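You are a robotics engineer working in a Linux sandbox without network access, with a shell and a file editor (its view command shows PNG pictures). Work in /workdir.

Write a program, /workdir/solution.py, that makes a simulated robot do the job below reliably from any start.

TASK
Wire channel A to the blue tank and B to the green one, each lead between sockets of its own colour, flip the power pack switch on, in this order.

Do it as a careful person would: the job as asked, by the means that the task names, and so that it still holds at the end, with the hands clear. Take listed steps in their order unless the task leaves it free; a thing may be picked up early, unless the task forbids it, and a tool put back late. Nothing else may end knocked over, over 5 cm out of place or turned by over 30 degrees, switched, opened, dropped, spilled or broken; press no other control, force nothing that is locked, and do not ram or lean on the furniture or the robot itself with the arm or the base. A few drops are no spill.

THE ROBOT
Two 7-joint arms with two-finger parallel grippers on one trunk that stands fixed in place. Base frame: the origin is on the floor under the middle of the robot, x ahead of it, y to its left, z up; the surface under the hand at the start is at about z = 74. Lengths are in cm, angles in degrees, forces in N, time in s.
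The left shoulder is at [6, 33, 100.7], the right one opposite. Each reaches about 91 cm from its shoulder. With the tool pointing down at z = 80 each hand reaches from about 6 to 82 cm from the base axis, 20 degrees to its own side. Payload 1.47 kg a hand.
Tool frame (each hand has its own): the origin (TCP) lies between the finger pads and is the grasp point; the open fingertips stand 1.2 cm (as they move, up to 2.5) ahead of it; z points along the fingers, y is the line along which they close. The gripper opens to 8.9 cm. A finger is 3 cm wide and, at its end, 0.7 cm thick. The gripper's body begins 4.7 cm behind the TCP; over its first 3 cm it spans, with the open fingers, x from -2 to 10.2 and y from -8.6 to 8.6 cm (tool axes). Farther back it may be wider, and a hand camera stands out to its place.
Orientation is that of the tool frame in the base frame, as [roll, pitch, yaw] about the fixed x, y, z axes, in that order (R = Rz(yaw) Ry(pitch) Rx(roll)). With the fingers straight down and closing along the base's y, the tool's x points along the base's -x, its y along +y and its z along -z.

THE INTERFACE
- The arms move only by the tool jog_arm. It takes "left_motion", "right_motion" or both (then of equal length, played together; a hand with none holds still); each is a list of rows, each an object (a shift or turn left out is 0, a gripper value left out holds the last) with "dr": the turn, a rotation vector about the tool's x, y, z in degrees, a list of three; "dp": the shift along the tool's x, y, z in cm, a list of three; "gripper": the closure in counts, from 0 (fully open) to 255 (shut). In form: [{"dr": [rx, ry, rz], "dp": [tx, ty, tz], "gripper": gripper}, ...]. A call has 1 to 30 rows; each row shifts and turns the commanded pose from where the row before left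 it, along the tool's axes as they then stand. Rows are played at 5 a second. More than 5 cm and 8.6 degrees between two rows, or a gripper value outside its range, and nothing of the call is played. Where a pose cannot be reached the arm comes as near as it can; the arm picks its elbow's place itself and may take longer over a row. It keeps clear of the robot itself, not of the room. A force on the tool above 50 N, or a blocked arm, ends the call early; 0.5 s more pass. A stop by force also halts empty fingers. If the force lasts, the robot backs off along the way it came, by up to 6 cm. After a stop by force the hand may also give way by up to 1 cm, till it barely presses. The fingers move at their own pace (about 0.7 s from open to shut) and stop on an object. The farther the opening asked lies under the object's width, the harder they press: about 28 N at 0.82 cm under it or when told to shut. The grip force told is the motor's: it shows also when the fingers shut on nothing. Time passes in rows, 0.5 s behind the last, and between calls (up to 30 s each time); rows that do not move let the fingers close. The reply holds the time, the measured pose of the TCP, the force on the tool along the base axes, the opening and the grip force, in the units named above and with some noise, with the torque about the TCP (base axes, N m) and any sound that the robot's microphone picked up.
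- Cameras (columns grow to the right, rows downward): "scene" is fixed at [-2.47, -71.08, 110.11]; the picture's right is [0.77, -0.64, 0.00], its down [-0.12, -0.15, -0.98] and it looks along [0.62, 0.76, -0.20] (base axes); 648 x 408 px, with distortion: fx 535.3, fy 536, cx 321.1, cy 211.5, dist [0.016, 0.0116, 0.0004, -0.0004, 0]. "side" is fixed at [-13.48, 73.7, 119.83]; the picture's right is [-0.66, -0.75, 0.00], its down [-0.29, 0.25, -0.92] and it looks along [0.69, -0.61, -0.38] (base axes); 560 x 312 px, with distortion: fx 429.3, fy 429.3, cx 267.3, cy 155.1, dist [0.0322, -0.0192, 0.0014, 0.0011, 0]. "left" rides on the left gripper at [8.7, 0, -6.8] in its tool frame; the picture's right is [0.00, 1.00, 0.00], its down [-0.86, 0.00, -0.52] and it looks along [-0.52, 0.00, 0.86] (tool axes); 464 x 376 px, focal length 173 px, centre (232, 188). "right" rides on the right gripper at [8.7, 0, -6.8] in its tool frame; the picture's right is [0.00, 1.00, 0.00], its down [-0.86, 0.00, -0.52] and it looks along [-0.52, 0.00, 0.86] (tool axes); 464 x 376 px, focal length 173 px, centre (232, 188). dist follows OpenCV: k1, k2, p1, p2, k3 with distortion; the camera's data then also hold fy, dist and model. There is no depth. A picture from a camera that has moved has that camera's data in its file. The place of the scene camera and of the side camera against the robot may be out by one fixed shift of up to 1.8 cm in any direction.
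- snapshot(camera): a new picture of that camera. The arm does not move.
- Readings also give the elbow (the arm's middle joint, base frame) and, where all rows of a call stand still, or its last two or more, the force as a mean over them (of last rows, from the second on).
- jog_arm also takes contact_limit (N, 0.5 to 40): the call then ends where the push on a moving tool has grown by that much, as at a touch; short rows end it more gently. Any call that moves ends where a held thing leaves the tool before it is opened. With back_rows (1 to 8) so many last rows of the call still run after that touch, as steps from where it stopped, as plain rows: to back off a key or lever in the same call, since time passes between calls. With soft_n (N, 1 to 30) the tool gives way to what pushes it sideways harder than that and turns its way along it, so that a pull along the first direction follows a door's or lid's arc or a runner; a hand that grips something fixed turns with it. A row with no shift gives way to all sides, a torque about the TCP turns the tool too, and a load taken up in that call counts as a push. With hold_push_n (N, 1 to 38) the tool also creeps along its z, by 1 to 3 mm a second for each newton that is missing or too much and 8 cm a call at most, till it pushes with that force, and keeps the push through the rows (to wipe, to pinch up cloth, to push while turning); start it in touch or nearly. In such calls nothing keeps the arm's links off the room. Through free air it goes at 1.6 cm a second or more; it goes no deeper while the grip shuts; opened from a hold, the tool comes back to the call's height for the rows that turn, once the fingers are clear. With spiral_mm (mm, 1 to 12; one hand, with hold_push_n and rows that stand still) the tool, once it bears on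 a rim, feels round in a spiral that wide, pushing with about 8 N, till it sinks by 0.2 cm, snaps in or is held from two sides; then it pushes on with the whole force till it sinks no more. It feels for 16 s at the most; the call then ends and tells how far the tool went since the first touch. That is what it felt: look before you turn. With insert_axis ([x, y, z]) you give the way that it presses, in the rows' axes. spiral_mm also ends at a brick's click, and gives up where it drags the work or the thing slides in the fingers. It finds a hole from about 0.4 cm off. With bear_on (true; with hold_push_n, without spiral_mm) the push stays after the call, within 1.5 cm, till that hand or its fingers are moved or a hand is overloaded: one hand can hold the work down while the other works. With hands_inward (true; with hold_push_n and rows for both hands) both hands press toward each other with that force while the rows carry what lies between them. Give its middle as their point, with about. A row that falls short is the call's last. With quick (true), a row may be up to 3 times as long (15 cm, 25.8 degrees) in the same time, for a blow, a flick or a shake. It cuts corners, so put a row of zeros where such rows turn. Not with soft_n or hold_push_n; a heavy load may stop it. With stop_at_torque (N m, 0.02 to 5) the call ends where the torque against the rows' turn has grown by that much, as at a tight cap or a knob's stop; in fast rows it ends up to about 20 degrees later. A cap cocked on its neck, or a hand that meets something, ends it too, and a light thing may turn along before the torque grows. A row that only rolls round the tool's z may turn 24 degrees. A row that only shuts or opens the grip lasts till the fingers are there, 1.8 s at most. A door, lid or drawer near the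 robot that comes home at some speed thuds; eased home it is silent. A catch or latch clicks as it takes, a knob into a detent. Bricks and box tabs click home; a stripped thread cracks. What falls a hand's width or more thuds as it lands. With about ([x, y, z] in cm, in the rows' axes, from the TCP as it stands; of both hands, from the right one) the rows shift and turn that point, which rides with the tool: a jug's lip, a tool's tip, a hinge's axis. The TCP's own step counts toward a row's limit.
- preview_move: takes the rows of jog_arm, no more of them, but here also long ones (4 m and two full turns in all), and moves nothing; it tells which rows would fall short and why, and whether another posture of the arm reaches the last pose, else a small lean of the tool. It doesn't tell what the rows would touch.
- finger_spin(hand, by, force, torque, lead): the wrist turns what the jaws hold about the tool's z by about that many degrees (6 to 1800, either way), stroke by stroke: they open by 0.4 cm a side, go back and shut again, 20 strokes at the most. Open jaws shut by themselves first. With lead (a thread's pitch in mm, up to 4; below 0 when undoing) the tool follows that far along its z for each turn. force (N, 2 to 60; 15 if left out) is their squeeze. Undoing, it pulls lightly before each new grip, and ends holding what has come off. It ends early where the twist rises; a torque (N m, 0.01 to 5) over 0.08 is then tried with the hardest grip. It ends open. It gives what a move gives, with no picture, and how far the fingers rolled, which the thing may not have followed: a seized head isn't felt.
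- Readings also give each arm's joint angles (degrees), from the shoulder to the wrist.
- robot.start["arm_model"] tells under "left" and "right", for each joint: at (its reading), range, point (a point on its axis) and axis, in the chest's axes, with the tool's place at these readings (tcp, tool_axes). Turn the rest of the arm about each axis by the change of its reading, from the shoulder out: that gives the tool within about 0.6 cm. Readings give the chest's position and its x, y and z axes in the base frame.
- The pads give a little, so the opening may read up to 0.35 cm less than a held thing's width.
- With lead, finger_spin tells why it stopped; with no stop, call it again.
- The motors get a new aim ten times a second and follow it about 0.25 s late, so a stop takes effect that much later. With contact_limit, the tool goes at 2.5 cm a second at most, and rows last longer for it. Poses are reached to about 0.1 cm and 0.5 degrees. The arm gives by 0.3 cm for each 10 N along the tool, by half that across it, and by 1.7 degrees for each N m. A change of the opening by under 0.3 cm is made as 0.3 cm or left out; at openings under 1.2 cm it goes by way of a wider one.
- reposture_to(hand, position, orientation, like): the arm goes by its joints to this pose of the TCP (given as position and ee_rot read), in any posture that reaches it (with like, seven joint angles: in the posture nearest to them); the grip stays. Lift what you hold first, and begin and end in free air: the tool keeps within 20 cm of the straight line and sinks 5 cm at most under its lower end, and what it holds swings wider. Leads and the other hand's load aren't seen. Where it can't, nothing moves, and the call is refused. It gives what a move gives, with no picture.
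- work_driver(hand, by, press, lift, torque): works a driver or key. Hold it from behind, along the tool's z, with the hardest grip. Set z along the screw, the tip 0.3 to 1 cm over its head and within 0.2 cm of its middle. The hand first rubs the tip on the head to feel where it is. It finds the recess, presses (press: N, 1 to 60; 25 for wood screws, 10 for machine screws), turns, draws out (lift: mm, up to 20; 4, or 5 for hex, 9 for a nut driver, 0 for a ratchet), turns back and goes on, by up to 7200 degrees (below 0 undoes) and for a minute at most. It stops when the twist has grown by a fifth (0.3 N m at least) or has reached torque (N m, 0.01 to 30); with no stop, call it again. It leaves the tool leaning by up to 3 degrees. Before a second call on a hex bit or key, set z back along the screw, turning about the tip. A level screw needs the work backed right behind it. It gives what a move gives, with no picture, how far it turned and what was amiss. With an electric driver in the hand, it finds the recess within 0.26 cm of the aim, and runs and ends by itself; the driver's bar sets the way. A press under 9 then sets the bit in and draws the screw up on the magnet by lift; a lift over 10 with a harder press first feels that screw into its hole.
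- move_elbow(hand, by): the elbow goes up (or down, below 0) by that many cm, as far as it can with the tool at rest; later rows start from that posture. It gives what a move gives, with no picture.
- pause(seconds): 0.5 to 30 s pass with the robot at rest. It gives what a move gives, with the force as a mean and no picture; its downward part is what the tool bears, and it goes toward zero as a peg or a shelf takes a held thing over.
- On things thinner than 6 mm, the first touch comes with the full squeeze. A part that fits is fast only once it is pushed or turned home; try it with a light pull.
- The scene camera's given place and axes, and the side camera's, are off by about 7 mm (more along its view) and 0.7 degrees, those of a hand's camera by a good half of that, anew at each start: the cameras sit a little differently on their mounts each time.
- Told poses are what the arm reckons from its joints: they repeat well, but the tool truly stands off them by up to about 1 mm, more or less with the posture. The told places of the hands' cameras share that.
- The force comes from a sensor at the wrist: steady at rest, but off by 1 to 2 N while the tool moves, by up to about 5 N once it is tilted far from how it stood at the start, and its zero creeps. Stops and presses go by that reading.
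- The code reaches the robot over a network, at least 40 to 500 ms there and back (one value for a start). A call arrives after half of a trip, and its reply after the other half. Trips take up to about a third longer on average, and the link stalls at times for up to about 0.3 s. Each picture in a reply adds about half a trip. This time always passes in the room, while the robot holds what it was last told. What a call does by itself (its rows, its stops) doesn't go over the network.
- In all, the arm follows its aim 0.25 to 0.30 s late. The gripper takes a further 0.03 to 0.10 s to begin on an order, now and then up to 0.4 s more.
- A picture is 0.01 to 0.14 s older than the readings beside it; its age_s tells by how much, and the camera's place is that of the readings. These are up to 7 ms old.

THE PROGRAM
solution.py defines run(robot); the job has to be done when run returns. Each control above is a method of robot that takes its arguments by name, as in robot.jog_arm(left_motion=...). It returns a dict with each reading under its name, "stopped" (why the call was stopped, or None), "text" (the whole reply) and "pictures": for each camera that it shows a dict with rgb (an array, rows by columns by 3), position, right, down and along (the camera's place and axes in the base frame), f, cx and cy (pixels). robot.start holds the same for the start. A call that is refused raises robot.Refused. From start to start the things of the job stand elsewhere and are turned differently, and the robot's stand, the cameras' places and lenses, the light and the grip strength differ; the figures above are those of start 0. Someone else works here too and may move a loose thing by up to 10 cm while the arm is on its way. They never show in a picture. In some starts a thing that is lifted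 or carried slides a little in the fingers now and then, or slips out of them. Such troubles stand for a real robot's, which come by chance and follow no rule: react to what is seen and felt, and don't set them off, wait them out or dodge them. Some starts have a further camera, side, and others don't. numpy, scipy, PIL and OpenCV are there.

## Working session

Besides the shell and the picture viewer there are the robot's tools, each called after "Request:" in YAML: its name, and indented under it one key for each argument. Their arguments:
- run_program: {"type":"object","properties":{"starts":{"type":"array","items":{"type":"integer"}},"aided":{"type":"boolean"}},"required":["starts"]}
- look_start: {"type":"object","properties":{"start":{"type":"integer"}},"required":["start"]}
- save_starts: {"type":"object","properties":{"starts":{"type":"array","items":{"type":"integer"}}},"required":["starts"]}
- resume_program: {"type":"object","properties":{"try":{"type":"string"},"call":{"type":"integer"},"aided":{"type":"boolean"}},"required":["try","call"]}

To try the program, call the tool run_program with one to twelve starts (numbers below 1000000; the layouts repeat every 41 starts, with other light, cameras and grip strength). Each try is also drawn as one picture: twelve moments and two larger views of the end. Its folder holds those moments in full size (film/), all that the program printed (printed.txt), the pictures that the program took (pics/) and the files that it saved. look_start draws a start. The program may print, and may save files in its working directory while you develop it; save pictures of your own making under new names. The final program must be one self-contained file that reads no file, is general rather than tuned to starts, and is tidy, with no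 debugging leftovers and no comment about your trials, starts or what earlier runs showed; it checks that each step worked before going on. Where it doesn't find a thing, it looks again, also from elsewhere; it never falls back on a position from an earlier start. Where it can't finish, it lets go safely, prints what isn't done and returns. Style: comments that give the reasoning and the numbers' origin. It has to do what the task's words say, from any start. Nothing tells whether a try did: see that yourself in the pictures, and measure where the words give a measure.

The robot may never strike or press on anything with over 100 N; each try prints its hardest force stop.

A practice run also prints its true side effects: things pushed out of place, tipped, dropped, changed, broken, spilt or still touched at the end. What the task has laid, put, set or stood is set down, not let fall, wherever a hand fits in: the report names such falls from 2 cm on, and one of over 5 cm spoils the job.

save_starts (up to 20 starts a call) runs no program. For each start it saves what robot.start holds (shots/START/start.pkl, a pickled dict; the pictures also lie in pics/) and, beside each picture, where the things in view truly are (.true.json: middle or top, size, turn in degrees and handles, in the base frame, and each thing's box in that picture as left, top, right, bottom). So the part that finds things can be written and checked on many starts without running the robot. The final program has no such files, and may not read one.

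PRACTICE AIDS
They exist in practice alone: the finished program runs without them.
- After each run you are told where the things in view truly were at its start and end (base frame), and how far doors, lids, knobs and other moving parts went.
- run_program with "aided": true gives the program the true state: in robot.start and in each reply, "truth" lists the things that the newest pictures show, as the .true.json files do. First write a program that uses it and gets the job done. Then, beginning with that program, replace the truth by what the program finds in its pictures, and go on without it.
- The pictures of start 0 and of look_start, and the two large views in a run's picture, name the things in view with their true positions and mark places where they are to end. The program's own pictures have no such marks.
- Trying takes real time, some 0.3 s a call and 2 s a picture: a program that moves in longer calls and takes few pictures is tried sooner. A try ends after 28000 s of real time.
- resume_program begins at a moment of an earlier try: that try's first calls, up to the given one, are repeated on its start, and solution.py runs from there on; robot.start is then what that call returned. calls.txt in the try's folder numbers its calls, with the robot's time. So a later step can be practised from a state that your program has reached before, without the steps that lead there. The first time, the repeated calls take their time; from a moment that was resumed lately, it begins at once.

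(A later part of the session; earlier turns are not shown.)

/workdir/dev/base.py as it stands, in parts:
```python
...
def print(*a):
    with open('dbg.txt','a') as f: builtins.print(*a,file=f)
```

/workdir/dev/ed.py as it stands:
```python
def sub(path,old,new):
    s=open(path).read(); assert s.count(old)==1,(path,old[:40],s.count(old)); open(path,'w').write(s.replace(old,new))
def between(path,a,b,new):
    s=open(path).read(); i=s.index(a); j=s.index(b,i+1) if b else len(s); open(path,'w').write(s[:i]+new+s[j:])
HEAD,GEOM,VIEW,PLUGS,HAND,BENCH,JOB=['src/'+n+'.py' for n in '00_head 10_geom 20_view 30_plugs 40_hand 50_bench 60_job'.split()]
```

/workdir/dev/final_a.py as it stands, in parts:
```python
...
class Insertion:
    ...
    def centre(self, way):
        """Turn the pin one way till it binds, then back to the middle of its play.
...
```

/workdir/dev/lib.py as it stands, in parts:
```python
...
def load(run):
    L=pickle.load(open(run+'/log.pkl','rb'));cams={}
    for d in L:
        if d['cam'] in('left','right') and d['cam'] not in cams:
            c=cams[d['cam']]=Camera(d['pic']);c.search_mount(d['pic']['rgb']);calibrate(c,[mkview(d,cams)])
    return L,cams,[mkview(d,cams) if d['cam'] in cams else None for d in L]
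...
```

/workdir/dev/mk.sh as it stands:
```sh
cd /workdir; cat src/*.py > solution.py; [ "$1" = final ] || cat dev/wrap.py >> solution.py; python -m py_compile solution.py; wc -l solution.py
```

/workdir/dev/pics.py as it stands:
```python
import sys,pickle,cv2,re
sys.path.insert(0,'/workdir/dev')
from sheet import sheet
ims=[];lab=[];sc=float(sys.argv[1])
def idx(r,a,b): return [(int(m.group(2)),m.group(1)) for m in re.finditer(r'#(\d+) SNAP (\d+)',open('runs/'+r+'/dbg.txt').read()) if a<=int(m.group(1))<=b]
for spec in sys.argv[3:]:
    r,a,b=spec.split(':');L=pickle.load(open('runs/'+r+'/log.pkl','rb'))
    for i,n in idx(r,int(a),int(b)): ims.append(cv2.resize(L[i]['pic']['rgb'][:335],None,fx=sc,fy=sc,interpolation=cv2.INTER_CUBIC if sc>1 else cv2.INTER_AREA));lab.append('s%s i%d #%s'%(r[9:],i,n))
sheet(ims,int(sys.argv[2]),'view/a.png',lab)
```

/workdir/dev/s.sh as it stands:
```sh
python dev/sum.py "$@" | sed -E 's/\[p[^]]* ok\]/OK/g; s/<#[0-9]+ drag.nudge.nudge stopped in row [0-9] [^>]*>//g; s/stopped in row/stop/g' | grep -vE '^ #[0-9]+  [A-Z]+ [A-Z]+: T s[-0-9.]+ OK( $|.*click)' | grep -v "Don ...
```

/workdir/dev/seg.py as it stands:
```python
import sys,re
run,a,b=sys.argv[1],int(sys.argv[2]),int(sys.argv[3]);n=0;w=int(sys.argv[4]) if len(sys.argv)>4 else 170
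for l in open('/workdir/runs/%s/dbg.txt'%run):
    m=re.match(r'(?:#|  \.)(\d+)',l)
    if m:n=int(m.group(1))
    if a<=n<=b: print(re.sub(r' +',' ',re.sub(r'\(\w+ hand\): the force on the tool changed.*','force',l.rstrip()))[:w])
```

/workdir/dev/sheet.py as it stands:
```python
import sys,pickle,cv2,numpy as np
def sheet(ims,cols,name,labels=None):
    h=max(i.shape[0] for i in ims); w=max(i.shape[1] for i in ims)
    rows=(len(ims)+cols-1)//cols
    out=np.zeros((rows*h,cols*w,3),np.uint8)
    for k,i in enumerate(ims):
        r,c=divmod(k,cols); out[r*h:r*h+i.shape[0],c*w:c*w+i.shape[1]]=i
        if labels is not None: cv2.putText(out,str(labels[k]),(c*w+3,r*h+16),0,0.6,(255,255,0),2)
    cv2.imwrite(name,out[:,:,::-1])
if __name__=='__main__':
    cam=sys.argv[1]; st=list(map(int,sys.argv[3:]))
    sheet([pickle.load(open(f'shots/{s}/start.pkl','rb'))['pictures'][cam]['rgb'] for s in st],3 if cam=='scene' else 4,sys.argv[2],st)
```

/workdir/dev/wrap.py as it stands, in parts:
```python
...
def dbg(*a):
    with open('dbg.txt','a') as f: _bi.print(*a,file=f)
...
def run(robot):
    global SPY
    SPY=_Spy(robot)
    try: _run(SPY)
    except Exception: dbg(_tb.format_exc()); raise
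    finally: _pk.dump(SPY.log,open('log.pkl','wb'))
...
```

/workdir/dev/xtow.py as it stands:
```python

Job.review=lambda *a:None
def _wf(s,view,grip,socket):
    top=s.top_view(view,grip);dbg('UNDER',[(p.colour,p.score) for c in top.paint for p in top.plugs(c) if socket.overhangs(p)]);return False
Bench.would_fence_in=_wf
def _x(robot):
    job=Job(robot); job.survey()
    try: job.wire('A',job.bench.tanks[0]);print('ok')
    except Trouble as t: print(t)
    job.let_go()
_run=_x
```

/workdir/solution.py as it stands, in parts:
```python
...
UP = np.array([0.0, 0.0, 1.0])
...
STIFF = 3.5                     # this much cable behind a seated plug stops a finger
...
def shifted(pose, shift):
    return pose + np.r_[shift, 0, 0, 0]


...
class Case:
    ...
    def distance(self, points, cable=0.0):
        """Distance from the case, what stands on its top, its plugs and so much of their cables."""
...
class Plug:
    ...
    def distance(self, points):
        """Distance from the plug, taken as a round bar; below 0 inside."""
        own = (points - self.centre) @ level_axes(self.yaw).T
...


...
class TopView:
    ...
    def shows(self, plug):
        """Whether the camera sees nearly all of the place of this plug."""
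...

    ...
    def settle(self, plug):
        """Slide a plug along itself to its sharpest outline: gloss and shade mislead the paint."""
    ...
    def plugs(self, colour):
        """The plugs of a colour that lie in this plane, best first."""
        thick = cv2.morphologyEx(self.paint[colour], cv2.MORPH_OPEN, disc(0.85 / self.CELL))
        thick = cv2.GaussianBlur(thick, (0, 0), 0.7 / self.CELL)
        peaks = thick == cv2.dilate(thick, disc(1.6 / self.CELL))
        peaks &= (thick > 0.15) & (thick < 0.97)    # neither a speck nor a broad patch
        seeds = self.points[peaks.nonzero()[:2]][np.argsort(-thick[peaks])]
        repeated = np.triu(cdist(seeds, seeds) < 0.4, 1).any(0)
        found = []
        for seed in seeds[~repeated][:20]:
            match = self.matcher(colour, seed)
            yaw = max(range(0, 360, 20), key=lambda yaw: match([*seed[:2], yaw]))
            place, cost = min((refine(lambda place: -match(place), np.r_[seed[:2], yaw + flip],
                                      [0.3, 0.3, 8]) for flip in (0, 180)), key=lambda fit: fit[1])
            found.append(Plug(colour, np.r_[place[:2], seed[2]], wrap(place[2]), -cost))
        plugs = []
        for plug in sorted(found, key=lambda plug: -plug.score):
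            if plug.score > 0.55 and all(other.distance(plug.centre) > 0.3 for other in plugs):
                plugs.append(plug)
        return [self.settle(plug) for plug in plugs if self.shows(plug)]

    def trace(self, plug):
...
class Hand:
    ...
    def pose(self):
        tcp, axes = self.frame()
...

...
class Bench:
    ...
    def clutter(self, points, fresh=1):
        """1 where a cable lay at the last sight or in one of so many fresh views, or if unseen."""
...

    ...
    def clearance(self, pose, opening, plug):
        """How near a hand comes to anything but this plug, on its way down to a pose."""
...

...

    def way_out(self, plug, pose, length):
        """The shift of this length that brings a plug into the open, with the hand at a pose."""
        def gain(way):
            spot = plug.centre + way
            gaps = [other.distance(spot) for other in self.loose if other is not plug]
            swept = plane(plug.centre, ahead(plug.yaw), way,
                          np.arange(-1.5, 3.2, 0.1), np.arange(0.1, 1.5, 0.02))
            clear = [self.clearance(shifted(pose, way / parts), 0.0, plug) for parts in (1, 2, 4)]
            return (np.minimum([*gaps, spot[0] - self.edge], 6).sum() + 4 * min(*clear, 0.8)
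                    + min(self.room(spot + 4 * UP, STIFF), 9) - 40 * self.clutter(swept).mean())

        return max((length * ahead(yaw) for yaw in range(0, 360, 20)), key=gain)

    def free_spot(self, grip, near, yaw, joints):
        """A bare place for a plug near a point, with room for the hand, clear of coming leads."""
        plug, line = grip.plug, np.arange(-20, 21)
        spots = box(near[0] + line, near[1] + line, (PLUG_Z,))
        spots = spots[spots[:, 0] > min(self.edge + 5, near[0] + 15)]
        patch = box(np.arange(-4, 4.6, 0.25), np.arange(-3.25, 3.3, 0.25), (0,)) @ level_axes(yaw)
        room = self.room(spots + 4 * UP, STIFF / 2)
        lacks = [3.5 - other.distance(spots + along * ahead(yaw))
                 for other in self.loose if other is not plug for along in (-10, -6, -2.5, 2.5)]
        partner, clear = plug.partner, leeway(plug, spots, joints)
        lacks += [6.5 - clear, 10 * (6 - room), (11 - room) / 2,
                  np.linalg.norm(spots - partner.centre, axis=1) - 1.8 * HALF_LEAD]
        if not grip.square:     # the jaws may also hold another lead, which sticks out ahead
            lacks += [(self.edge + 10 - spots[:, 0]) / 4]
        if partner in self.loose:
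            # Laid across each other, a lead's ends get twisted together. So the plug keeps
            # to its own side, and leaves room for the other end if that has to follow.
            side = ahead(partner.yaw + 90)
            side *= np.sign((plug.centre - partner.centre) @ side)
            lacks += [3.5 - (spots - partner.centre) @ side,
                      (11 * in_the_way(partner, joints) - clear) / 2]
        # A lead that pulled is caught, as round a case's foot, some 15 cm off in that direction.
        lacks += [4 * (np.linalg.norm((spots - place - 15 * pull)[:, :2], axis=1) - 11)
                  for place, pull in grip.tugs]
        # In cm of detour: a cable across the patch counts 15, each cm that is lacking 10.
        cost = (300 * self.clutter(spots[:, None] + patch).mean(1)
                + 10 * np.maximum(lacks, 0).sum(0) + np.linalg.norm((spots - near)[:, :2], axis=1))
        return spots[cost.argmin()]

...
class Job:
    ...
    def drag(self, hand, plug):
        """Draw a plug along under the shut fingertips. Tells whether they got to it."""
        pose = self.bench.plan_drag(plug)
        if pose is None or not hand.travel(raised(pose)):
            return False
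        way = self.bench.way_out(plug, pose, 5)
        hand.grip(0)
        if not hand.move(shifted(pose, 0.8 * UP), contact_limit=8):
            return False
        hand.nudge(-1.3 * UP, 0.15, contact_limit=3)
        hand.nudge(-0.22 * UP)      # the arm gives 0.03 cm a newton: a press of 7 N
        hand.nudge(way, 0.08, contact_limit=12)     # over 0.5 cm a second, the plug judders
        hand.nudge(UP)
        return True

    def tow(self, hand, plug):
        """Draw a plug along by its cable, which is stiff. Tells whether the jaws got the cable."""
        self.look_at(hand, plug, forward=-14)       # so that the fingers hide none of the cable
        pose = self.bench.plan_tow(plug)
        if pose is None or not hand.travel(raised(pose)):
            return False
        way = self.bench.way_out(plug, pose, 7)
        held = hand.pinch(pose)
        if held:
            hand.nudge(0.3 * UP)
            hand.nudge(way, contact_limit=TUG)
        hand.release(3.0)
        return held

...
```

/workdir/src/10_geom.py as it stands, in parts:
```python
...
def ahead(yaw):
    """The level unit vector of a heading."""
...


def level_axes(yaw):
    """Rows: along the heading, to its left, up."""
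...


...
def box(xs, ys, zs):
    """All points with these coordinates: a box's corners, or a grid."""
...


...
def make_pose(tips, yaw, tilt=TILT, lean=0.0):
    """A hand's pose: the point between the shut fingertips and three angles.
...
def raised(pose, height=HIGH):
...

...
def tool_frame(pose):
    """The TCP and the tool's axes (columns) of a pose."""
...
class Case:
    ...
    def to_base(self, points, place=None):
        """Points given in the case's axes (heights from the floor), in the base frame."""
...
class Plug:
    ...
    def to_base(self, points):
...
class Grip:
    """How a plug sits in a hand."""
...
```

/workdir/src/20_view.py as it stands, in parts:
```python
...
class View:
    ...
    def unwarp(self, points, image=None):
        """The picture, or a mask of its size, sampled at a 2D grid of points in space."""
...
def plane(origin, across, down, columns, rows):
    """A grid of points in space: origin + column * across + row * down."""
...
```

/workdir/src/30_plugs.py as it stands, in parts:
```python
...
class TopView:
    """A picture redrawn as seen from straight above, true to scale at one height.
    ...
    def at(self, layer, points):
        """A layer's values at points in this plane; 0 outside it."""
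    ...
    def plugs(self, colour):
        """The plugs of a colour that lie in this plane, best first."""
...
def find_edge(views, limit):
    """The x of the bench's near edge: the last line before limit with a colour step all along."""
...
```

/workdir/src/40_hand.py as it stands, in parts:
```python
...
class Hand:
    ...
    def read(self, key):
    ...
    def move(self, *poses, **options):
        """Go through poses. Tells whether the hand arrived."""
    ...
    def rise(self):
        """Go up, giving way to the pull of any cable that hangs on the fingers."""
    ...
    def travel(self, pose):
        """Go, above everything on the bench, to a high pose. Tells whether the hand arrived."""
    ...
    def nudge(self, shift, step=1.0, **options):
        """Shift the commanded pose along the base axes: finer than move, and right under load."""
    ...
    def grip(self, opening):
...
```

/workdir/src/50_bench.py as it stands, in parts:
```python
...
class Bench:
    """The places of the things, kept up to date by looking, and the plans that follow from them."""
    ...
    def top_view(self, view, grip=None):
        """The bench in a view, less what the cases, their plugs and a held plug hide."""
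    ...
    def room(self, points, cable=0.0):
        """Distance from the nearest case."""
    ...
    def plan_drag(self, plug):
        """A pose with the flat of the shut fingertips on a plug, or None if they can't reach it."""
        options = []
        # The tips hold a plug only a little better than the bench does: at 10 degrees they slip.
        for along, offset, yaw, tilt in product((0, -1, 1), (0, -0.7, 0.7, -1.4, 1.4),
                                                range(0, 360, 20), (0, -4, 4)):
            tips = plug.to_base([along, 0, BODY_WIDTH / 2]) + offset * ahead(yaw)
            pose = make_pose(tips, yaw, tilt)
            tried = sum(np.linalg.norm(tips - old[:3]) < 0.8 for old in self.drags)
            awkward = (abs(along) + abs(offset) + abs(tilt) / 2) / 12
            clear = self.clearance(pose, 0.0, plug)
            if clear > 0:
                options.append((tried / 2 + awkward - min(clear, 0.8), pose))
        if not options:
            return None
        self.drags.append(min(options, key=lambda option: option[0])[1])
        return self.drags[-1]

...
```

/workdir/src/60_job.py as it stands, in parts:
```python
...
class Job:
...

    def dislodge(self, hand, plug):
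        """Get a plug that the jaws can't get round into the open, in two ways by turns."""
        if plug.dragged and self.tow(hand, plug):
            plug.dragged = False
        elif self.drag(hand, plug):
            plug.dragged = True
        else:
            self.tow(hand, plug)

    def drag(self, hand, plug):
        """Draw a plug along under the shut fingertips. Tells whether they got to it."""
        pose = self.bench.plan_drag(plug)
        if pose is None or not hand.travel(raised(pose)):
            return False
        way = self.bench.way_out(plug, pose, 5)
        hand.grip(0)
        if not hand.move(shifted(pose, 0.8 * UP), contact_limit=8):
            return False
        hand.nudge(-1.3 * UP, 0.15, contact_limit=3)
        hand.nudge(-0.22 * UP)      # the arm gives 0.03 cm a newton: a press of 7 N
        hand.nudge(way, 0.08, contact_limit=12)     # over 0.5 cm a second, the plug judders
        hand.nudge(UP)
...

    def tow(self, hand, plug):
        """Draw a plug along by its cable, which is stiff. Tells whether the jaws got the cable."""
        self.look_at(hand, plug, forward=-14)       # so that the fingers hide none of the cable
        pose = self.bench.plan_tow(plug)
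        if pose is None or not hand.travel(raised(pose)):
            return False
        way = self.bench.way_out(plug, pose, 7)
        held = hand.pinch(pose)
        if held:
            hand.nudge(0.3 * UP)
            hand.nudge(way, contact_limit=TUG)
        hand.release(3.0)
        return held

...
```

```bash
cd /workdir && python dev/seg.py 050_start32 129 142 150; python dev/pics.py 1.15 3 050_start32:129:144 050_start73:118:132
```

```text
#129 t198/345 jog l find_plug/look_at/travel/move [50.47, 10.08, 90.03] [-180.0, -9.6, -106.6] F [-0.9, -0.3, 0.2] op 3.0 [ 77 16 -57 117 28 57 -102]
#130 SNAP 18 left look_at/observe
== observe [] -> [<red [51.35 1.7 ] -96>]
== plan_grip [<red [51.35 1.7 ] -96> 1] -> None
>> drag [<red [51.35 1.7 ] -96>]
== plan_drag [<red [51.35 1.7 ] -96>] -> None
== drag -> False
>> tow [<red [51.35 1.7 ] -96>]
#131 t209/361 jog l tow/look_at/travel/move [53.02, 16.04, 89.95] [179.9, -10.0, -96.5] F [-0.7, -0.1, 0.1] op 3.0 [ 73 17 -61 117 30 57 -101]
#132 SNAP 19 left look_at/observe
== observe [] -> [<red [51.35 1.76] -97>]
== plan_tow [<red [51.35 1.76] -97>] -> [ 51.23 11.66 74.1 103.95 0. 0. ]
#133 t216/368 jog l tow/travel/move [51.21, 11.64, 89.97] [180.0, 0.1, 104.1] F [-0.2, 0.0, -0.1] op 3.0 [ 96 53 -90 112 55 76 92]
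== way_out [<red [51.35 1.76] -97> [ 51.23 11.66 74.1 103.95 0. 0. ] 7] -> [-3.5 -6.06 0. ]
#134 t217/369 jog l tow/pinch/grip [51.21, 11.64, 90.0] [-180.0, 0.1, 103.9] F [-0.3, -0.1, -0.1] op 3.0 [ 96 53 -90 112 55 76 92]
#135 t222/373 jog l tow/pinch/lower/move [51.26, 11.71, 79.1] [-180.0, 0.1, 103.9] F [-0.3, -0.2, 0.0] op 3.0 [ 91 59 -76 116 66 66 88]
 .136 [ 51.19 11.64 74.09 103.9 0. -0. ] F [-0.5 -0.1 0. ]
#137 t226/378 jog l tow/pinch/grip [51.19, 11.65, 76.6] [-180.0, 0.0, 103.9] F [-0.5, 0.0, 0.2] op 0.33 [ 90 61 -74 116 69 64 86]
 .138 [ 51.19 11.63 74.42 103.9 0. -0.1 ] F [-0.6 -0.2 0. ]
 .139 [ 47.67 5.61 74.42 103.9 -0.1 -0.1 ] F [0.4 0.4 0. ]
#140 t231/403 jog l tow/release/grip [47.66, 5.61, 76.92] [179.9, 0.1, 103.9] F [0.1, 0.3, 0.0] op 3.0 [ 98 60 -74 117 68 64 95]
 .141 [ 47.64 5.63 75.9 103.9 -0.1 -0.1 ] F [-0.2 0. -0.3]
== tow -> True
== take -> None
>> take [<red [51.35 1.76] -97>]
#142 t237/420 jog l take/rise/move [47.66, 5.6, 90.0] [179.9, 0.1, 103.9] F [-0.4, -0.1, -0.1] op 3.0 [104 53 -90 112 55 76 100]
```

View /workdir/view/a.png

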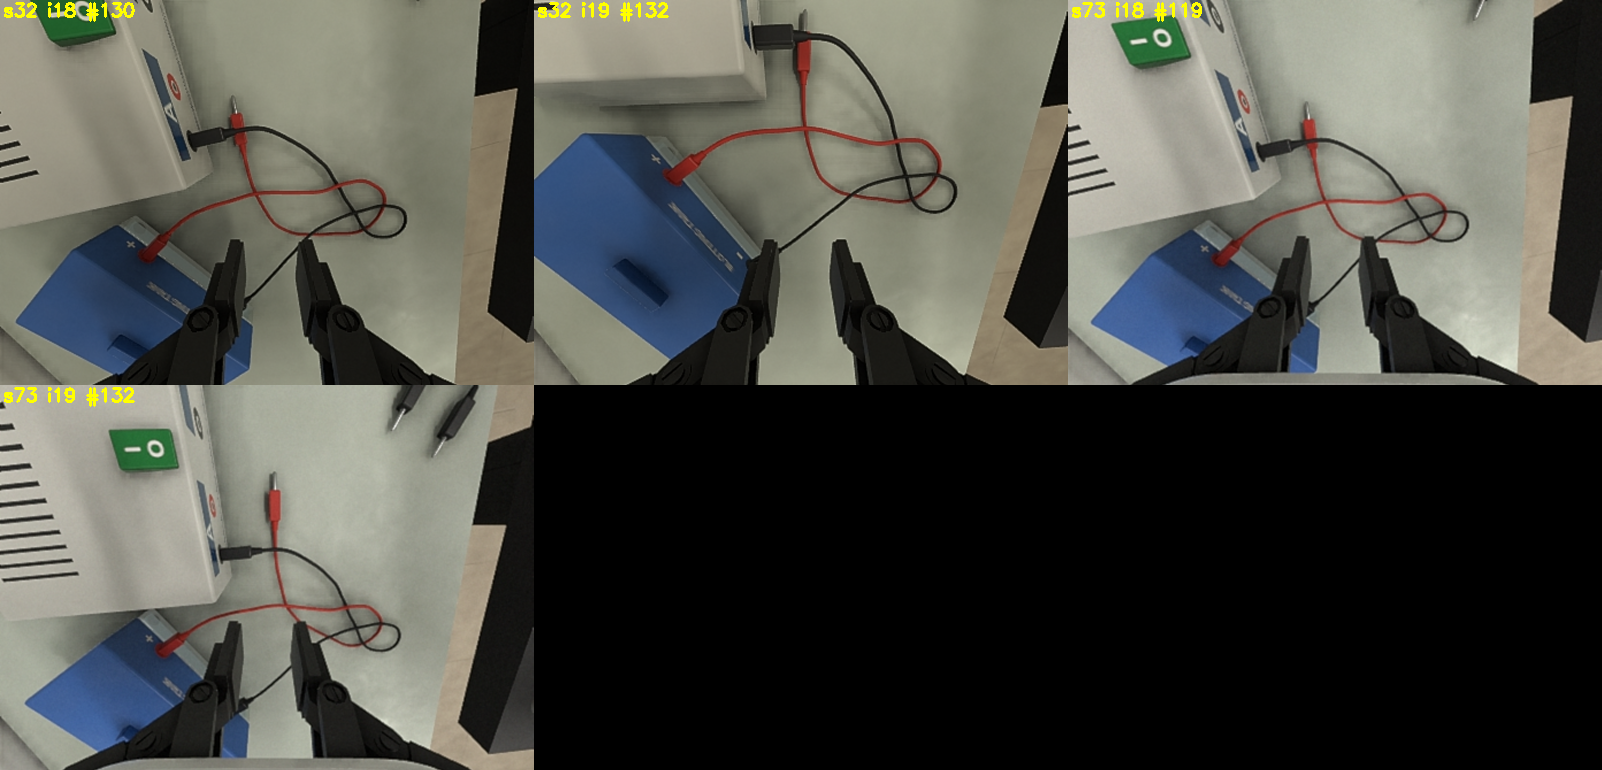

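```bash
cd /workdir && python dev/pics.py 1.15 3 050_start32:143:160; cat > /tmp/t.py <<'E'
exec(open('/workdir/dev/lib.py').read())
L,cams,V=load('runs/050_start32')
import re
b=Bench();txt=open('runs/050_start32/dbg.txt').read();S={(s.name,s.colour):s for c in b.cases for s in c.sockets}
for m in re.finditer(r'<(\w+) (black|red) \[([^]]*)\]>',txt): S[m.group(1),m.group(2)].case.place=np.array(m.group(3).split(),float)
b.tanks[1].place=np.array([51.5,-32,-5.]);b.edge=26;S['A','black'].plug=1;print(b.pack.place)
sh=TopView.shows;TopView.shows=lambda s,p:True
for i in range(20,len(V)):
    top=b.top_view(V[i]);print(i,top.eye,[(p.centre,round(p.yaw),round(p.score,2),top.at(top.shown,p.to_base(box(np.linspace(-2.5, 2.5, 9), (-0.8, 0, 0.8), (0,)))).mean().round(2)) for p in top.plugs('red') if abs(p.centre[1]+4)<4])
E
python /tmp/t.py
```

```text
[54.58 -5.48 -4.69]
20 [51.26  0.07 97.6 ] [(array([53.83, -4.1 , 74.6 ]), -83, np.float64(0.94), np.float64(0.7))]
21 [ 50.43  -7.73 101.61] [(array([53.98, -3.97, 74.6 ]), -82, np.float64(0.95), np.float64(0.63))]
22 [ 56.87  -1.92 105.6 ] []
23 [ 49.67 -12.78 111.59] [(array([53.91, -3.85, 74.6 ]), -83, np.float64(0.94), np.float64(0.63))]
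24 [ 57.76   5.84 111.56] []
25 [ 46.46   7.59 111.48] [(array([53.76, -3.98, 74.6 ]), -82, np.float64(0.97), np.float64(0.74))]
26 [ 53.53  17.04 111.65] []
```

View /workdir/view/a.png

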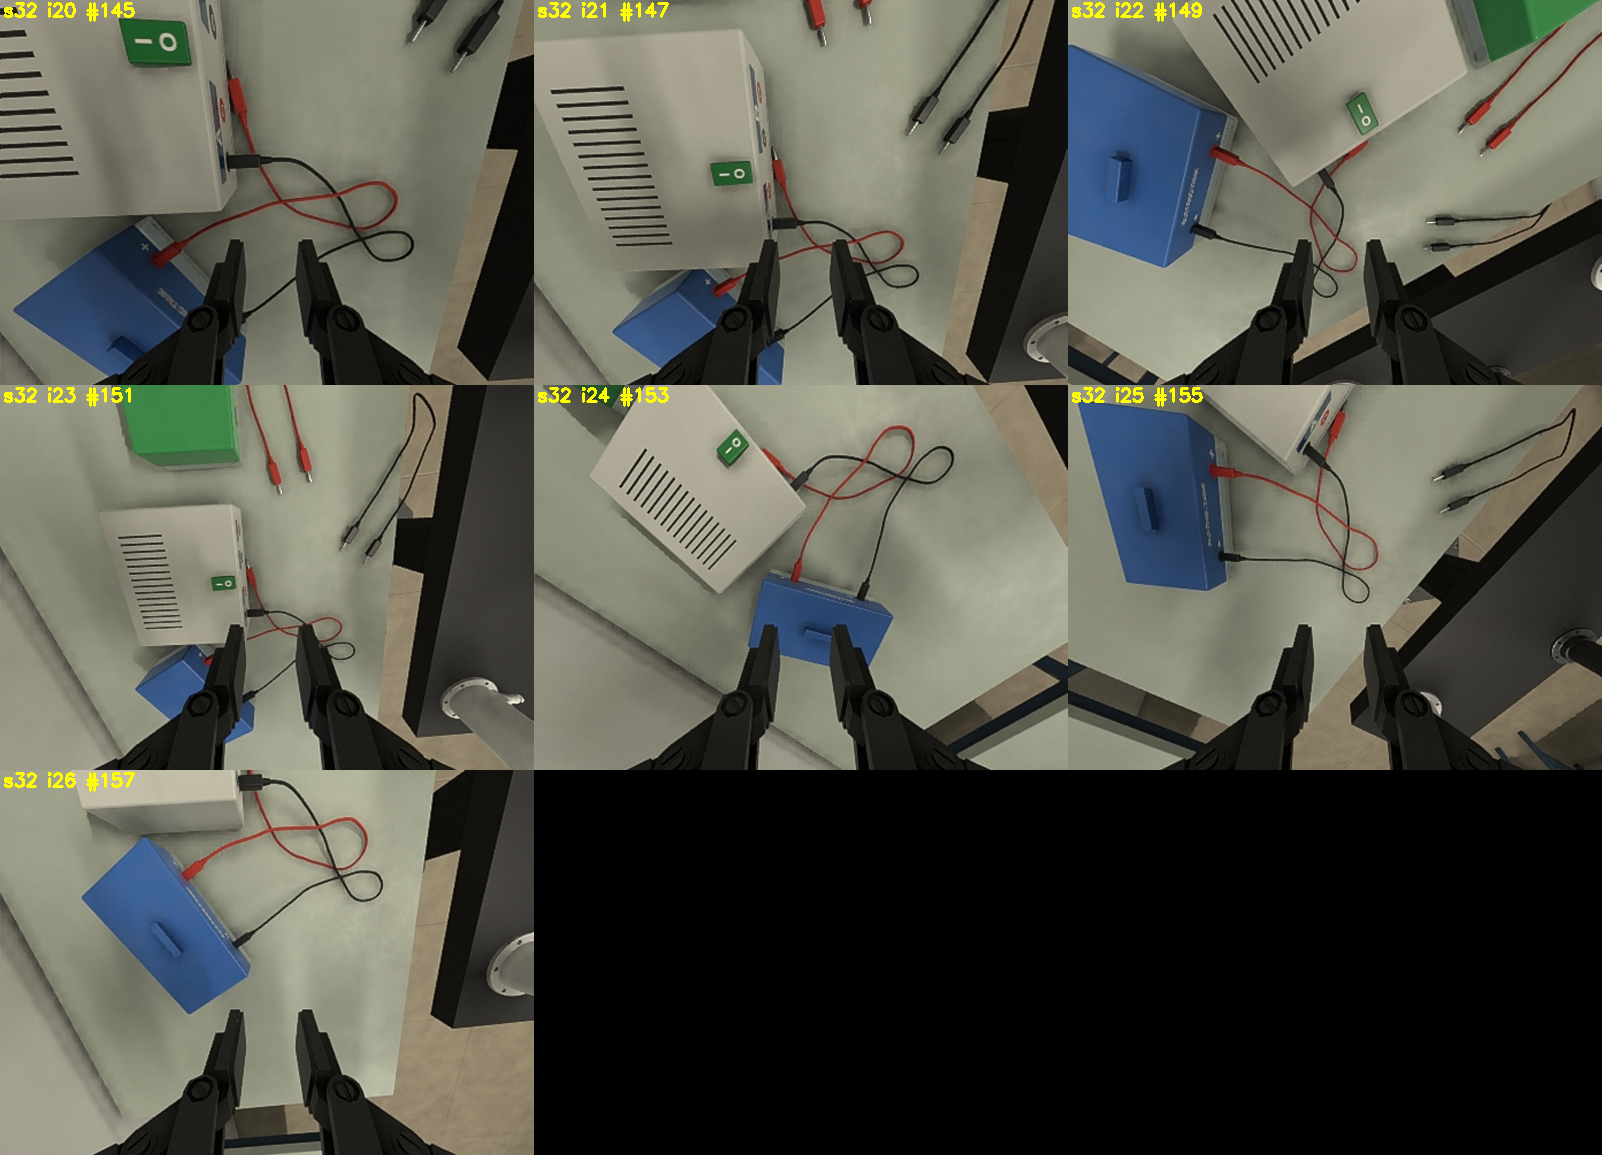

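```bash
cd /workdir && cat > dev/partial.py <<'E'
exec(open('/workdir/dev/lib.py').read())
import re
from multiprocessing import Pool
TopView.shows=lambda s,p:True
def job(run):
    try: L,cams,V=load(run)
    except Exception as e: return []
    b=Bench();out=[];txt=open(run+'/dbg.txt').read()
    S={(s.name,s.colour):s for c in b.cases for s in c.sockets}
    pat=r'<(\w+) (black|red) \[([^]]*)\]>'
    for m in list(re.finditer(pat,txt))[::-1]: S[m.group(1),m.group(2)].case.place=np.array(m.group(3).split(),float)
    if any(c.place is None for c in b.cases): return []
    b.edge=float(re.search(r'== find_edge.*-> ([\d.]+)',txt).group(1))
    for l in txt.split('\n'):
        m=re.search(r'SNAP (\d+) \w+ (.*)',l)
        if m and ('observe' in l or 'survey' in l):
            i=int(m.group(1));v=V[i]
            g=Grip(None,None,3,True,np.array([.25,0,2.2]),level_axes(0)@tool_frame(make_pose([0,0,0],0))[1]) if 'set_down' in l else None
            top=b.top_view(v,g)
            for c in top.paint:
                for p in top.plugs(c):
                    f=top.at(top.shown,p.to_base(box(np.linspace(-2.5, 2.5, 9), (-0.8, 0, 0.8), (0,)))).mean()
                    if .5<f<=.85 and p.score>.8:
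                        gr=plane(p.centre,ahead(p.yaw+90),-ahead(p.yaw),np.arange(-4,4,.08),np.arange(-4,5,.08))
                        out.append((run.split('start')[-1],i,c,p.score,f,float(b.room(p.centre)),v.unwarp(gr).clip(0,255).astype(np.uint8)))
        m=re.search(pat,l)
        if m and l.startswith('== is_seated') and 'True' in l: S[m.group(1),m.group(2)].plug=True
        if m and l.startswith('== align') and 'True' in l: S[m.group(1),m.group(2)].case.place=np.array(m.group(3).split(),float)
    return out
if __name__=='__main__':
    runs=sum((sorted(glob.glob('/workdir/runs/%s_*'%r)) for r in sys.argv[1:]),[])
    R=sum(Pool(2).map(job,runs),[]);print(len(R));pickle.dump(R,open('/tmp/partial.pkl','wb'))
    R=sorted(R,key=lambda r:-r[3]);R=[r for r in R if r[3]>.85];print(len(R),sum(r[5]<2 for r in R))
    R=[r for r in R if r[5]<2][:32]+[r for r in R if r[5]>=2][::-1][:64]
    sheet([r[6] for r in R],16,'view/a.png',['%s%.0f %.0f %.0f'%(r[2][0],100*r[3],100*r[4],min(r[5],9)) for r in R])
E
time python dev/partial.py 048 044 030
```

```text
92
76 0
real	5m4.697s
user	9m45.237s
sys	0m3.039s
```

View /workdir/view/a.png

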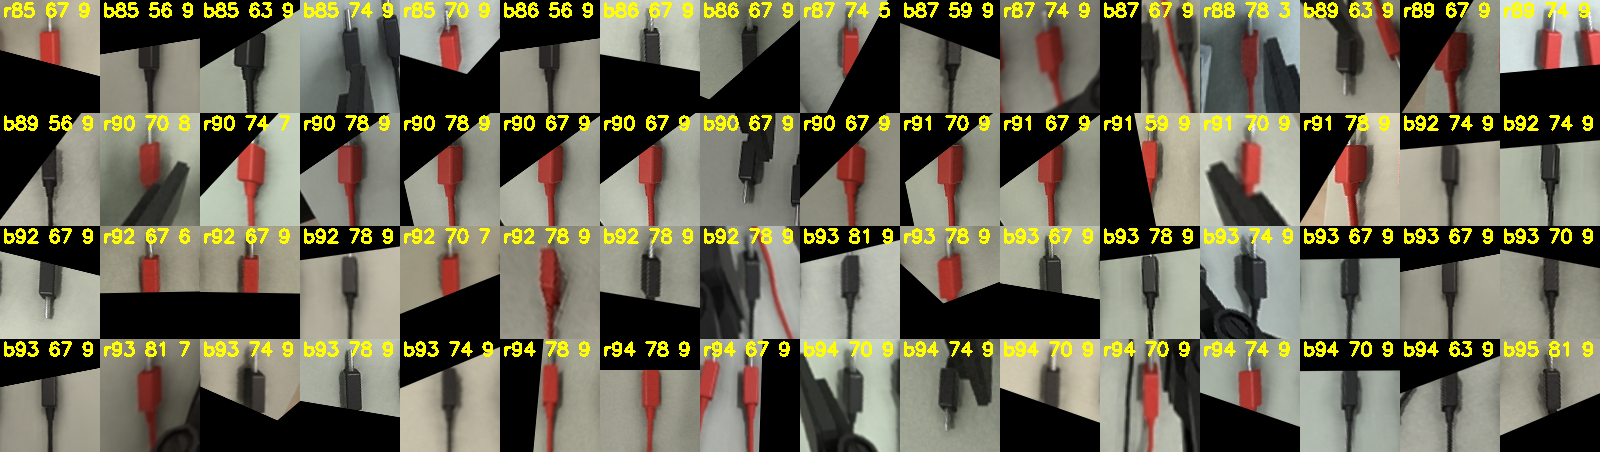

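```bash
cd /workdir && python - <<'E'
exec(open('dev/ed.py').read())
sub(PLUGS,'''        return [self.settle(plug) for plug in plugs if self.shows(plug)]
''','''        # Against a case, one flank is hidden: a clear match needs only its spine in view.
        spine = box(range(-3, 2), (0,), (0,))
        return [self.settle(plug) for plug in plugs if self.shows(plug)
                or (plug.score > 0.85 and self.at(self.shown, plug.to_base(spine)).all())]
''')
between(BENCH,'    def way_out(self','    def free_spot(self','''    def way_out(self, plug, pose, towed):
        """The hand's shift from a pose that brings a dragged or towed plug into the open."""
        rope = towed * (pose[:3] - plug.centre) * [1, 1, 0]

        def gain(way):
            # A towed plug trails behind the hand.
            shift = (rope + way) * (1 - np.linalg.norm(rope) / np.linalg.norm(rope + way))
            spot = plug.centre + shift
            gaps = [other.distance(spot) for other in self.loose if other is not plug]
            gaps.append(plug.centre[0] + min(shift[0], (rope + way)[0]) - self.edge)
            swept = plane(plug.centre, ahead(plug.yaw), shift,
                          np.arange(-1.5, 3.2, 0.1), np.arange(0.1, 1.5, 0.02))
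            clear = [self.clearance(shifted(pose, way / parts), 0.0, plug) for parts in (1, 2, 4)]
            return (np.minimum(gaps, 6).sum() + min(self.room(spot + 4 * UP, STIFF), 9)
                    + 4 * min(*clear, 0.8) - 40 * self.clutter(swept).mean())

        ways = [(9 if towed else 5) * ahead(yaw) for yaw in range(0, 360, 20)]
        return max((way for way in ways if way @ rope >= 0), key=gain)

''')
sub(JOB,'way_out(plug, pose, 5)','way_out(plug, pose, towed=False)')
sub(JOB,'way_out(plug, pose, 7)','way_out(plug, pose, towed=True)')
sub(JOB,'Draw a plug along by its cable, which is stiff. Tells','Draw a plug along by its cable. Tells')
E
sed -i 's/^sh=TopView.shows.*//' /tmp/t.py; python /tmp/t.py
cat >> dev/xtow.py <<'E'
Job.drag=lambda *a:False
E
sh dev/mk.sh; cat dev/xtow.py >> solution.py
```

```text
[54.58 -5.48 -4.69]
20 [51.26  0.07 97.6 ] [(array([53.83, -4.1 , 74.6 ]), -83, np.float64(0.94), np.float64(0.7))]
21 [ 50.43  -7.73 101.61] [(array([53.98, -3.97, 74.6 ]), -82, np.float64(0.95), np.float64(0.63))]
22 [ 56.87  -1.92 105.6 ] []
23 [ 49.67 -12.78 111.59] [(array([53.91, -3.85, 74.6 ]), -83, np.float64(0.94), np.float64(0.63))]
24 [ 57.76   5.84 111.56] []
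25 [ 46.46   7.59 111.48] [(array([53.76, -3.98, 74.6 ]), -82, np.float64(0.97), np.float64(0.74))]
26 [ 53.53  17.04 111.65] []
1773 solution.py
```

Request:
run_program:
  starts: [32,73,57]
  aided: true

```text
start 32: the program ran to its end; ended at 402 s after 222 calls; force stops 0; side effects: none; picture: runs/051_start32/film.png
truly, at the start (base frame, cm): red lead middle [39.5, 28.0, 74.2]; red plug middle [35.8, 12.6, 74.6], turned 87.0 degrees; red plug middle [40.8, 12.2, 74.6], turned 89.0 degrees; black lead middle [50.1, 13.1, 74.2]; black plug middle [42.9, -1.1, 74.6], turned 76.0 degrees; black plug middle [47.7, -2.6, 74.6], turned 70.0 degrees; black lead middle [25.1, -20.1, 71.9]; black plug middle [31.4, -6.1, 74.6], turned -120.0 degrees; black plug middle [35.5, -8.9, 74.6], turned -97.0 degrees; red lead middle [48.8, -35.5, 74.2]; red plug middle [42.5, -20.9, 74.6], turned 107.0 degrees; red plug middle [47.3, -19.7, 74.6], turned 99.0 degrees; power pack switch middle [57.0, -5.7, 83.4], turned to -12.0 degrees (shut -12.0, open 12.0); blue blotting tank middle [67.4, 19.1, 79.3], turned -64.0 degrees; power pack middle [63.6, -6.2, 78.6], turned -95.0 degrees
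truly, at the end (base frame, cm): red lead middle [47.2, 8.3, 76.6]; red plug middle [63.5, 10.5, 78.8], turned 117.0 degrees; red plug middle [53.7, -2.5, 78.8], turned 38.0 degrees; black lead middle [43.3, 13.0, 76.1]; black plug middle [58.3, 21.3, 78.8], turned 133.0 degrees; black plug middle [54.1, 1.7, 78.8], turned 115.0 degrees; black lead middle [25.1, -20.1, 71.9]; black plug middle [31.4, -6.1, 74.6], turned -120.0 degrees; black plug middle [35.5, -8.9, 74.6], turned -97.0 degrees; red lead middle [48.8, -35.5, 74.2]; red plug middle [42.5, -20.9, 74.6], turned 107.0 degrees; red plug middle [47.3, -19.7, 74.6], turned 99.0 degrees; power pack switch middle [57.0, -5.7, 83.4], turned to -12.0 degrees (shut -12.0, open 12.0); green blotting tank middle [57.6, -32.8, 79.3], turned -95.0 degrees
truly, parts that move: power pack switch turns from -12 (shut) to 12 (open) degrees: -12 at the start, -12 to -12 on the way, -12 at the end
ok

start 73: the program ran to its end; ended at 412 s after 221 calls; force stops 0; side effects: none; picture: runs/051_start73/film.png
truly, at the start (base frame, cm): red lead middle [39.5, 28.0, 74.2]; red plug middle [35.8, 12.6, 74.6], turned 87.0 degrees; red plug middle [40.8, 12.2, 74.6], turned 89.0 degrees; black lead middle [50.1, 13.1, 74.2]; black plug middle [42.9, -1.1, 74.6], turned 76.0 degrees; black plug middle [47.7, -2.6, 74.6], turned 70.0 degrees; black lead middle [25.1, -20.1, 71.9]; black plug middle [31.4, -6.1, 74.6], turned -121.0 degrees; black plug middle [35.5, -8.9, 74.6], turned -98.0 degrees; red lead middle [48.8, -35.5, 74.2]; red plug middle [42.5, -20.9, 74.6], turned 107.0 degrees; red plug middle [47.3, -19.7, 74.6], turned 99.0 degrees; power pack switch middle [57.0, -5.7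, 83.4], turned to -12.0 degrees (shut -12.0, open 12.0); green blotting tank middle [57.6, -32.8, 79.3], turned -95.0 degrees; power pack middle [63.6, -6.2, 78.6], turned -95.0 degrees
truly, at the end (base frame, cm): red lead middle [47.6, 7.7, 76.5]; red plug middle [63.4, 10.5, 78.8], turned 117.0 degrees; red plug middle [53.7, -2.5, 78.8], turned -21.0 degrees; black lead middle [43.2, 12.7, 76.1]; black plug middle [58.3, 21.3, 78.8], turned 149.0 degrees; black plug middle [54.1, 1.7, 78.8], turned 176.0 degrees; black lead middle [25.1, -20.1, 71.9]; black plug middle [31.4, -6.1, 74.6], turned -121.0 degrees; black plug middle [35.5, -8.9, 74.6], turned -98.0 degrees; red lead middle [48.8, -35.5, 74.2]; red plug middle [42.5, -20.9, 74.6], turned 107.0 degrees; red plug middle [47.3, -19.7, 74.6], turned 99.0 degrees; power pack switch middle [57.0, -5.7, 83.4], turned to -12.0 degrees (shut -12.0, open 12.0); green blotting tank middle [57.6, -32.8, 79.3], turned -95.0 degrees
truly, parts that move: power pack switch turns from -12 (shut) to 12 (open) degrees: -12 at the start, -12 to -12 on the way, -12 at the end
ok

start 57: the program ran to its end; ended at 266 s after 159 calls; force stops 0; side effects: none; picture: runs/051_start57/film.png
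truly, at the start (base frame, cm): red lead middle [41.6, 12.9, 74.2]; red plug middle [36.5, -2.7, 74.6], turned 71.0 degrees; red plug middle [41.8, -2.5, 74.6], turned 87.0 degrees; black lead middle [48.6, 15.7, 74.3]; black plug middle [46.1, 0.7, 74.6], turned 46.0 degrees; black plug middle [50.9, -0.6, 74.6], turned 69.0 degrees; black lead middle [42.9, -37.7, 74.3]; black plug middle [35.1, -23.9, 74.6], turned -66.0 degrees; black plug middle [40.1, -22.0, 74.6], turned 128.0 degrees; red lead middle [41.6, -27.5, 74.3]; red plug middle [39.1, -12.2, 74.6], turned 32.0 degrees; red plug middle [42.4, -11.7, 74.6], turned 69.0 degrees; power pack switch middle [57.6, -4.5, 83.4], turned to -12.0 degrees (shut -12.0, open 12.0); green blotting tank middle [64.3, -29.3, 79.3], turned -77.0 degrees; blue blotting tank middle [56.7, 22.4, 79.3], turned -90.0 degrees; power pack middle [64.3, -4.4, 78.6], turned -89.0 degrees
truly, at the end (base frame, cm): red lead middle [41.8, 17.5, 75.1]; red plug middle [49.5, 16.3, 78.8], turned -164.0 degrees; red plug middle [41.9, -1.8, 74.6], turned 88.0 degrees; black lead middle [47.9, 23.1, 75.0]; black plug middle [49.5, 28.3, 78.8], turned 109.0 degrees; black plug middle [50.9, -0.6, 74.6], turned 58.0 degrees; black lead middle [42.9, -37.7, 74.3]; black plug middle [35.1, -23.9, 74.6], turned -66.0 degrees; black plug middle [40.1, -22.0, 74.6], turned 128.0 degrees; red lead middle [41.6, -27.5, 74.3]; red plug middle [39.1, -12.2, 74.6], turned 32.0 degrees; red plug middle [42.4, -11.7, 74.6], turned 69.0 degrees; power pack switch middle [57.6, -4.5, 83.4], turned to -12.0 degrees (shut -12.0, open 12.0); blue blotting tank middle [56.7, 22.4, 79.3], turned -90.0 degrees; green blotting tank middle [64.3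, -29.3, 79.3], turned -77.0 degrees
truly, parts that move: power pack switch turns from -12 (shut) to 12 (open) degrees: -12 at the start, -12 to -12 on the way, -12 at the end
the black plug would not go home at A
```

```bash
cd /workdir; sh dev/s.sh 051; grep -hE "plan_tow|way_out|plan_drag|== tow|== drag" runs/051*/dbg.txt | cut -c1-200 | head -30
```

```text
051_start32 t 402/766 
 #44  BLUE RED: T s-0.04 [p5 r5 t8.8 d1.54 F18,3,8 M2,-1] 
 #113  A RED: tow#116 take- t(l1,t10,z75.6) set_down#139 <#141 set_down/carry stop 2 (left> tow#150 take- t(l10,t20,z75.0) set_down#173 T s-0.06 wedge OK
   ok
051_start57 t 266/363 
 #79  A BLACK: tow#82 take- tow#87 take- tow#92 take- tow#97 take- tow#102 take- tow#107 take- tow#112 take- tow#117 take- tow#122 take- tow#127 take- tow#132 take- tow#137 take- tow#142 take- tow#147 take- tow#152 take-
   the black plug would not go home at A
051_start73 t 412/753 
 #115  A RED: tow#118 take- <#140 lower/nudge/nudge stop 7 (left> t(l1,t10,z75.7) set_down#141 <#143 set_down/carry stop 2 (left> tow#149 take- t(l0,t0,z74.4) set_down#172 T s-0.06 wedge OK
   ok
== plan_tow [<red [50.91  1.77] -98>] -> [ 50.93  11.69  74.1  100.13   0.     0.  ]
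== way_out [<red [50.91  1.77] -98> [ 50.93  11.69  74.1  100.13   0.     0.  ]] -> [-4.5   7.79  0.  ]
== tow  -> True
== plan_tow [<red [55.74  8.26] -79>] -> [ 54.96  12.18  74.1  103.53   0.     0.  ]
== way_out [<red [55.74  8.26] -79> [ 54.96  12.18  74.1  103.53   0.     0.  ]] -> [-9.  0.  0.]
== tow  -> True
== plan_tow [<black [51.08 -0.16] -90>] -> None
== tow  -> False
== plan_tow [<black [51.06 -0.17] -91>] -> None
== tow  -> False
== plan_tow [<black [51.08 -0.11] -89>] -> None
== tow  -> False
== plan_tow [<black [51.15 -0.17] -88>] -> None
== tow  -> False
== plan_tow [<black [51.07 -0.09] -90>] -> None
== tow  -> False
== plan_tow [<black [51.14 -0.11] -89>] -> None
== tow  -> False
== plan_tow [<black [51.08 -0.24] -89>] -> None
== tow  -> False
== plan_tow [<black [51.03 -0.2 ] -90>] -> None
== tow  -> False
== plan_tow [<black [51.06 -0.17] -90>] -> None
== tow  -> False
== plan_tow [<black [51.1  -0.06] -89>] -> None
== tow  -> False
== plan_tow [<black [51.17 -0.2 ] -89>] -> None
== tow  -> False
== plan_tow [<black [51.13 -0.11] -88>] -> None
== tow  -> False
```

```bash
cd /workdir && grep -c "TopView.shows" /tmp/t.py; python - <<'E'
exec(open('dev/ed.py').read())
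sub(BENCH,'''"""A pose with the flat of the shut fingertips on a plug, or None if they can't reach it."""''','''"""The pose with the flat of the shut fingertips on a plug that leaves the most room."""''')
sub(BENCH,'''            clear = self.clearance(pose, 0.0, plug)
            if clear > 0:
                options.append((tried / 2 + awkward - min(clear, 0.8), pose))
        if not options:
            return None
''','''            options.append((tried / 2 + awkward - min(self.clearance(pose, 0.0, plug), 0.8), pose))
''')
between(JOB,'    def dislodge(self','    def tow(self','''    def dislodge(self, hand, plug):
        """Get a plug that the jaws can't get round into the open, in two ways by turns."""
        pose = self.bench.plan_drag(plug)
        out_of_reach = self.bench.clearance(pose, 0.0, plug) < 0
        towed = (out_of_reach or plug.dragged) and self.tow(hand, plug)
        if not towed:
            self.drag(hand, pose, self.bench.way_out(plug, pose, towed=False))
        plug.dragged = not towed

    @staticmethod
    def drag(hand, pose, way):
        """Press the shut fingertips on a plug, and draw it along."""
        hand.rise()
        hand.grip(0)
        if hand.travel(raised(pose)) and hand.move(shifted(pose, 0.8 * UP), contact_limit=8):
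            hand.nudge(-1.3 * UP, 0.15, contact_limit=3)
            hand.nudge(-0.22 * UP)      # the arm gives 0.03 cm a newton: a press of 7 N
            hand.nudge(way, 0.08, contact_limit=12)     # over 0.5 cm a second, the plug judders
            hand.nudge(UP)

''')
E
sh dev/mk.sh
```

```text
0
1765 solution.py
```

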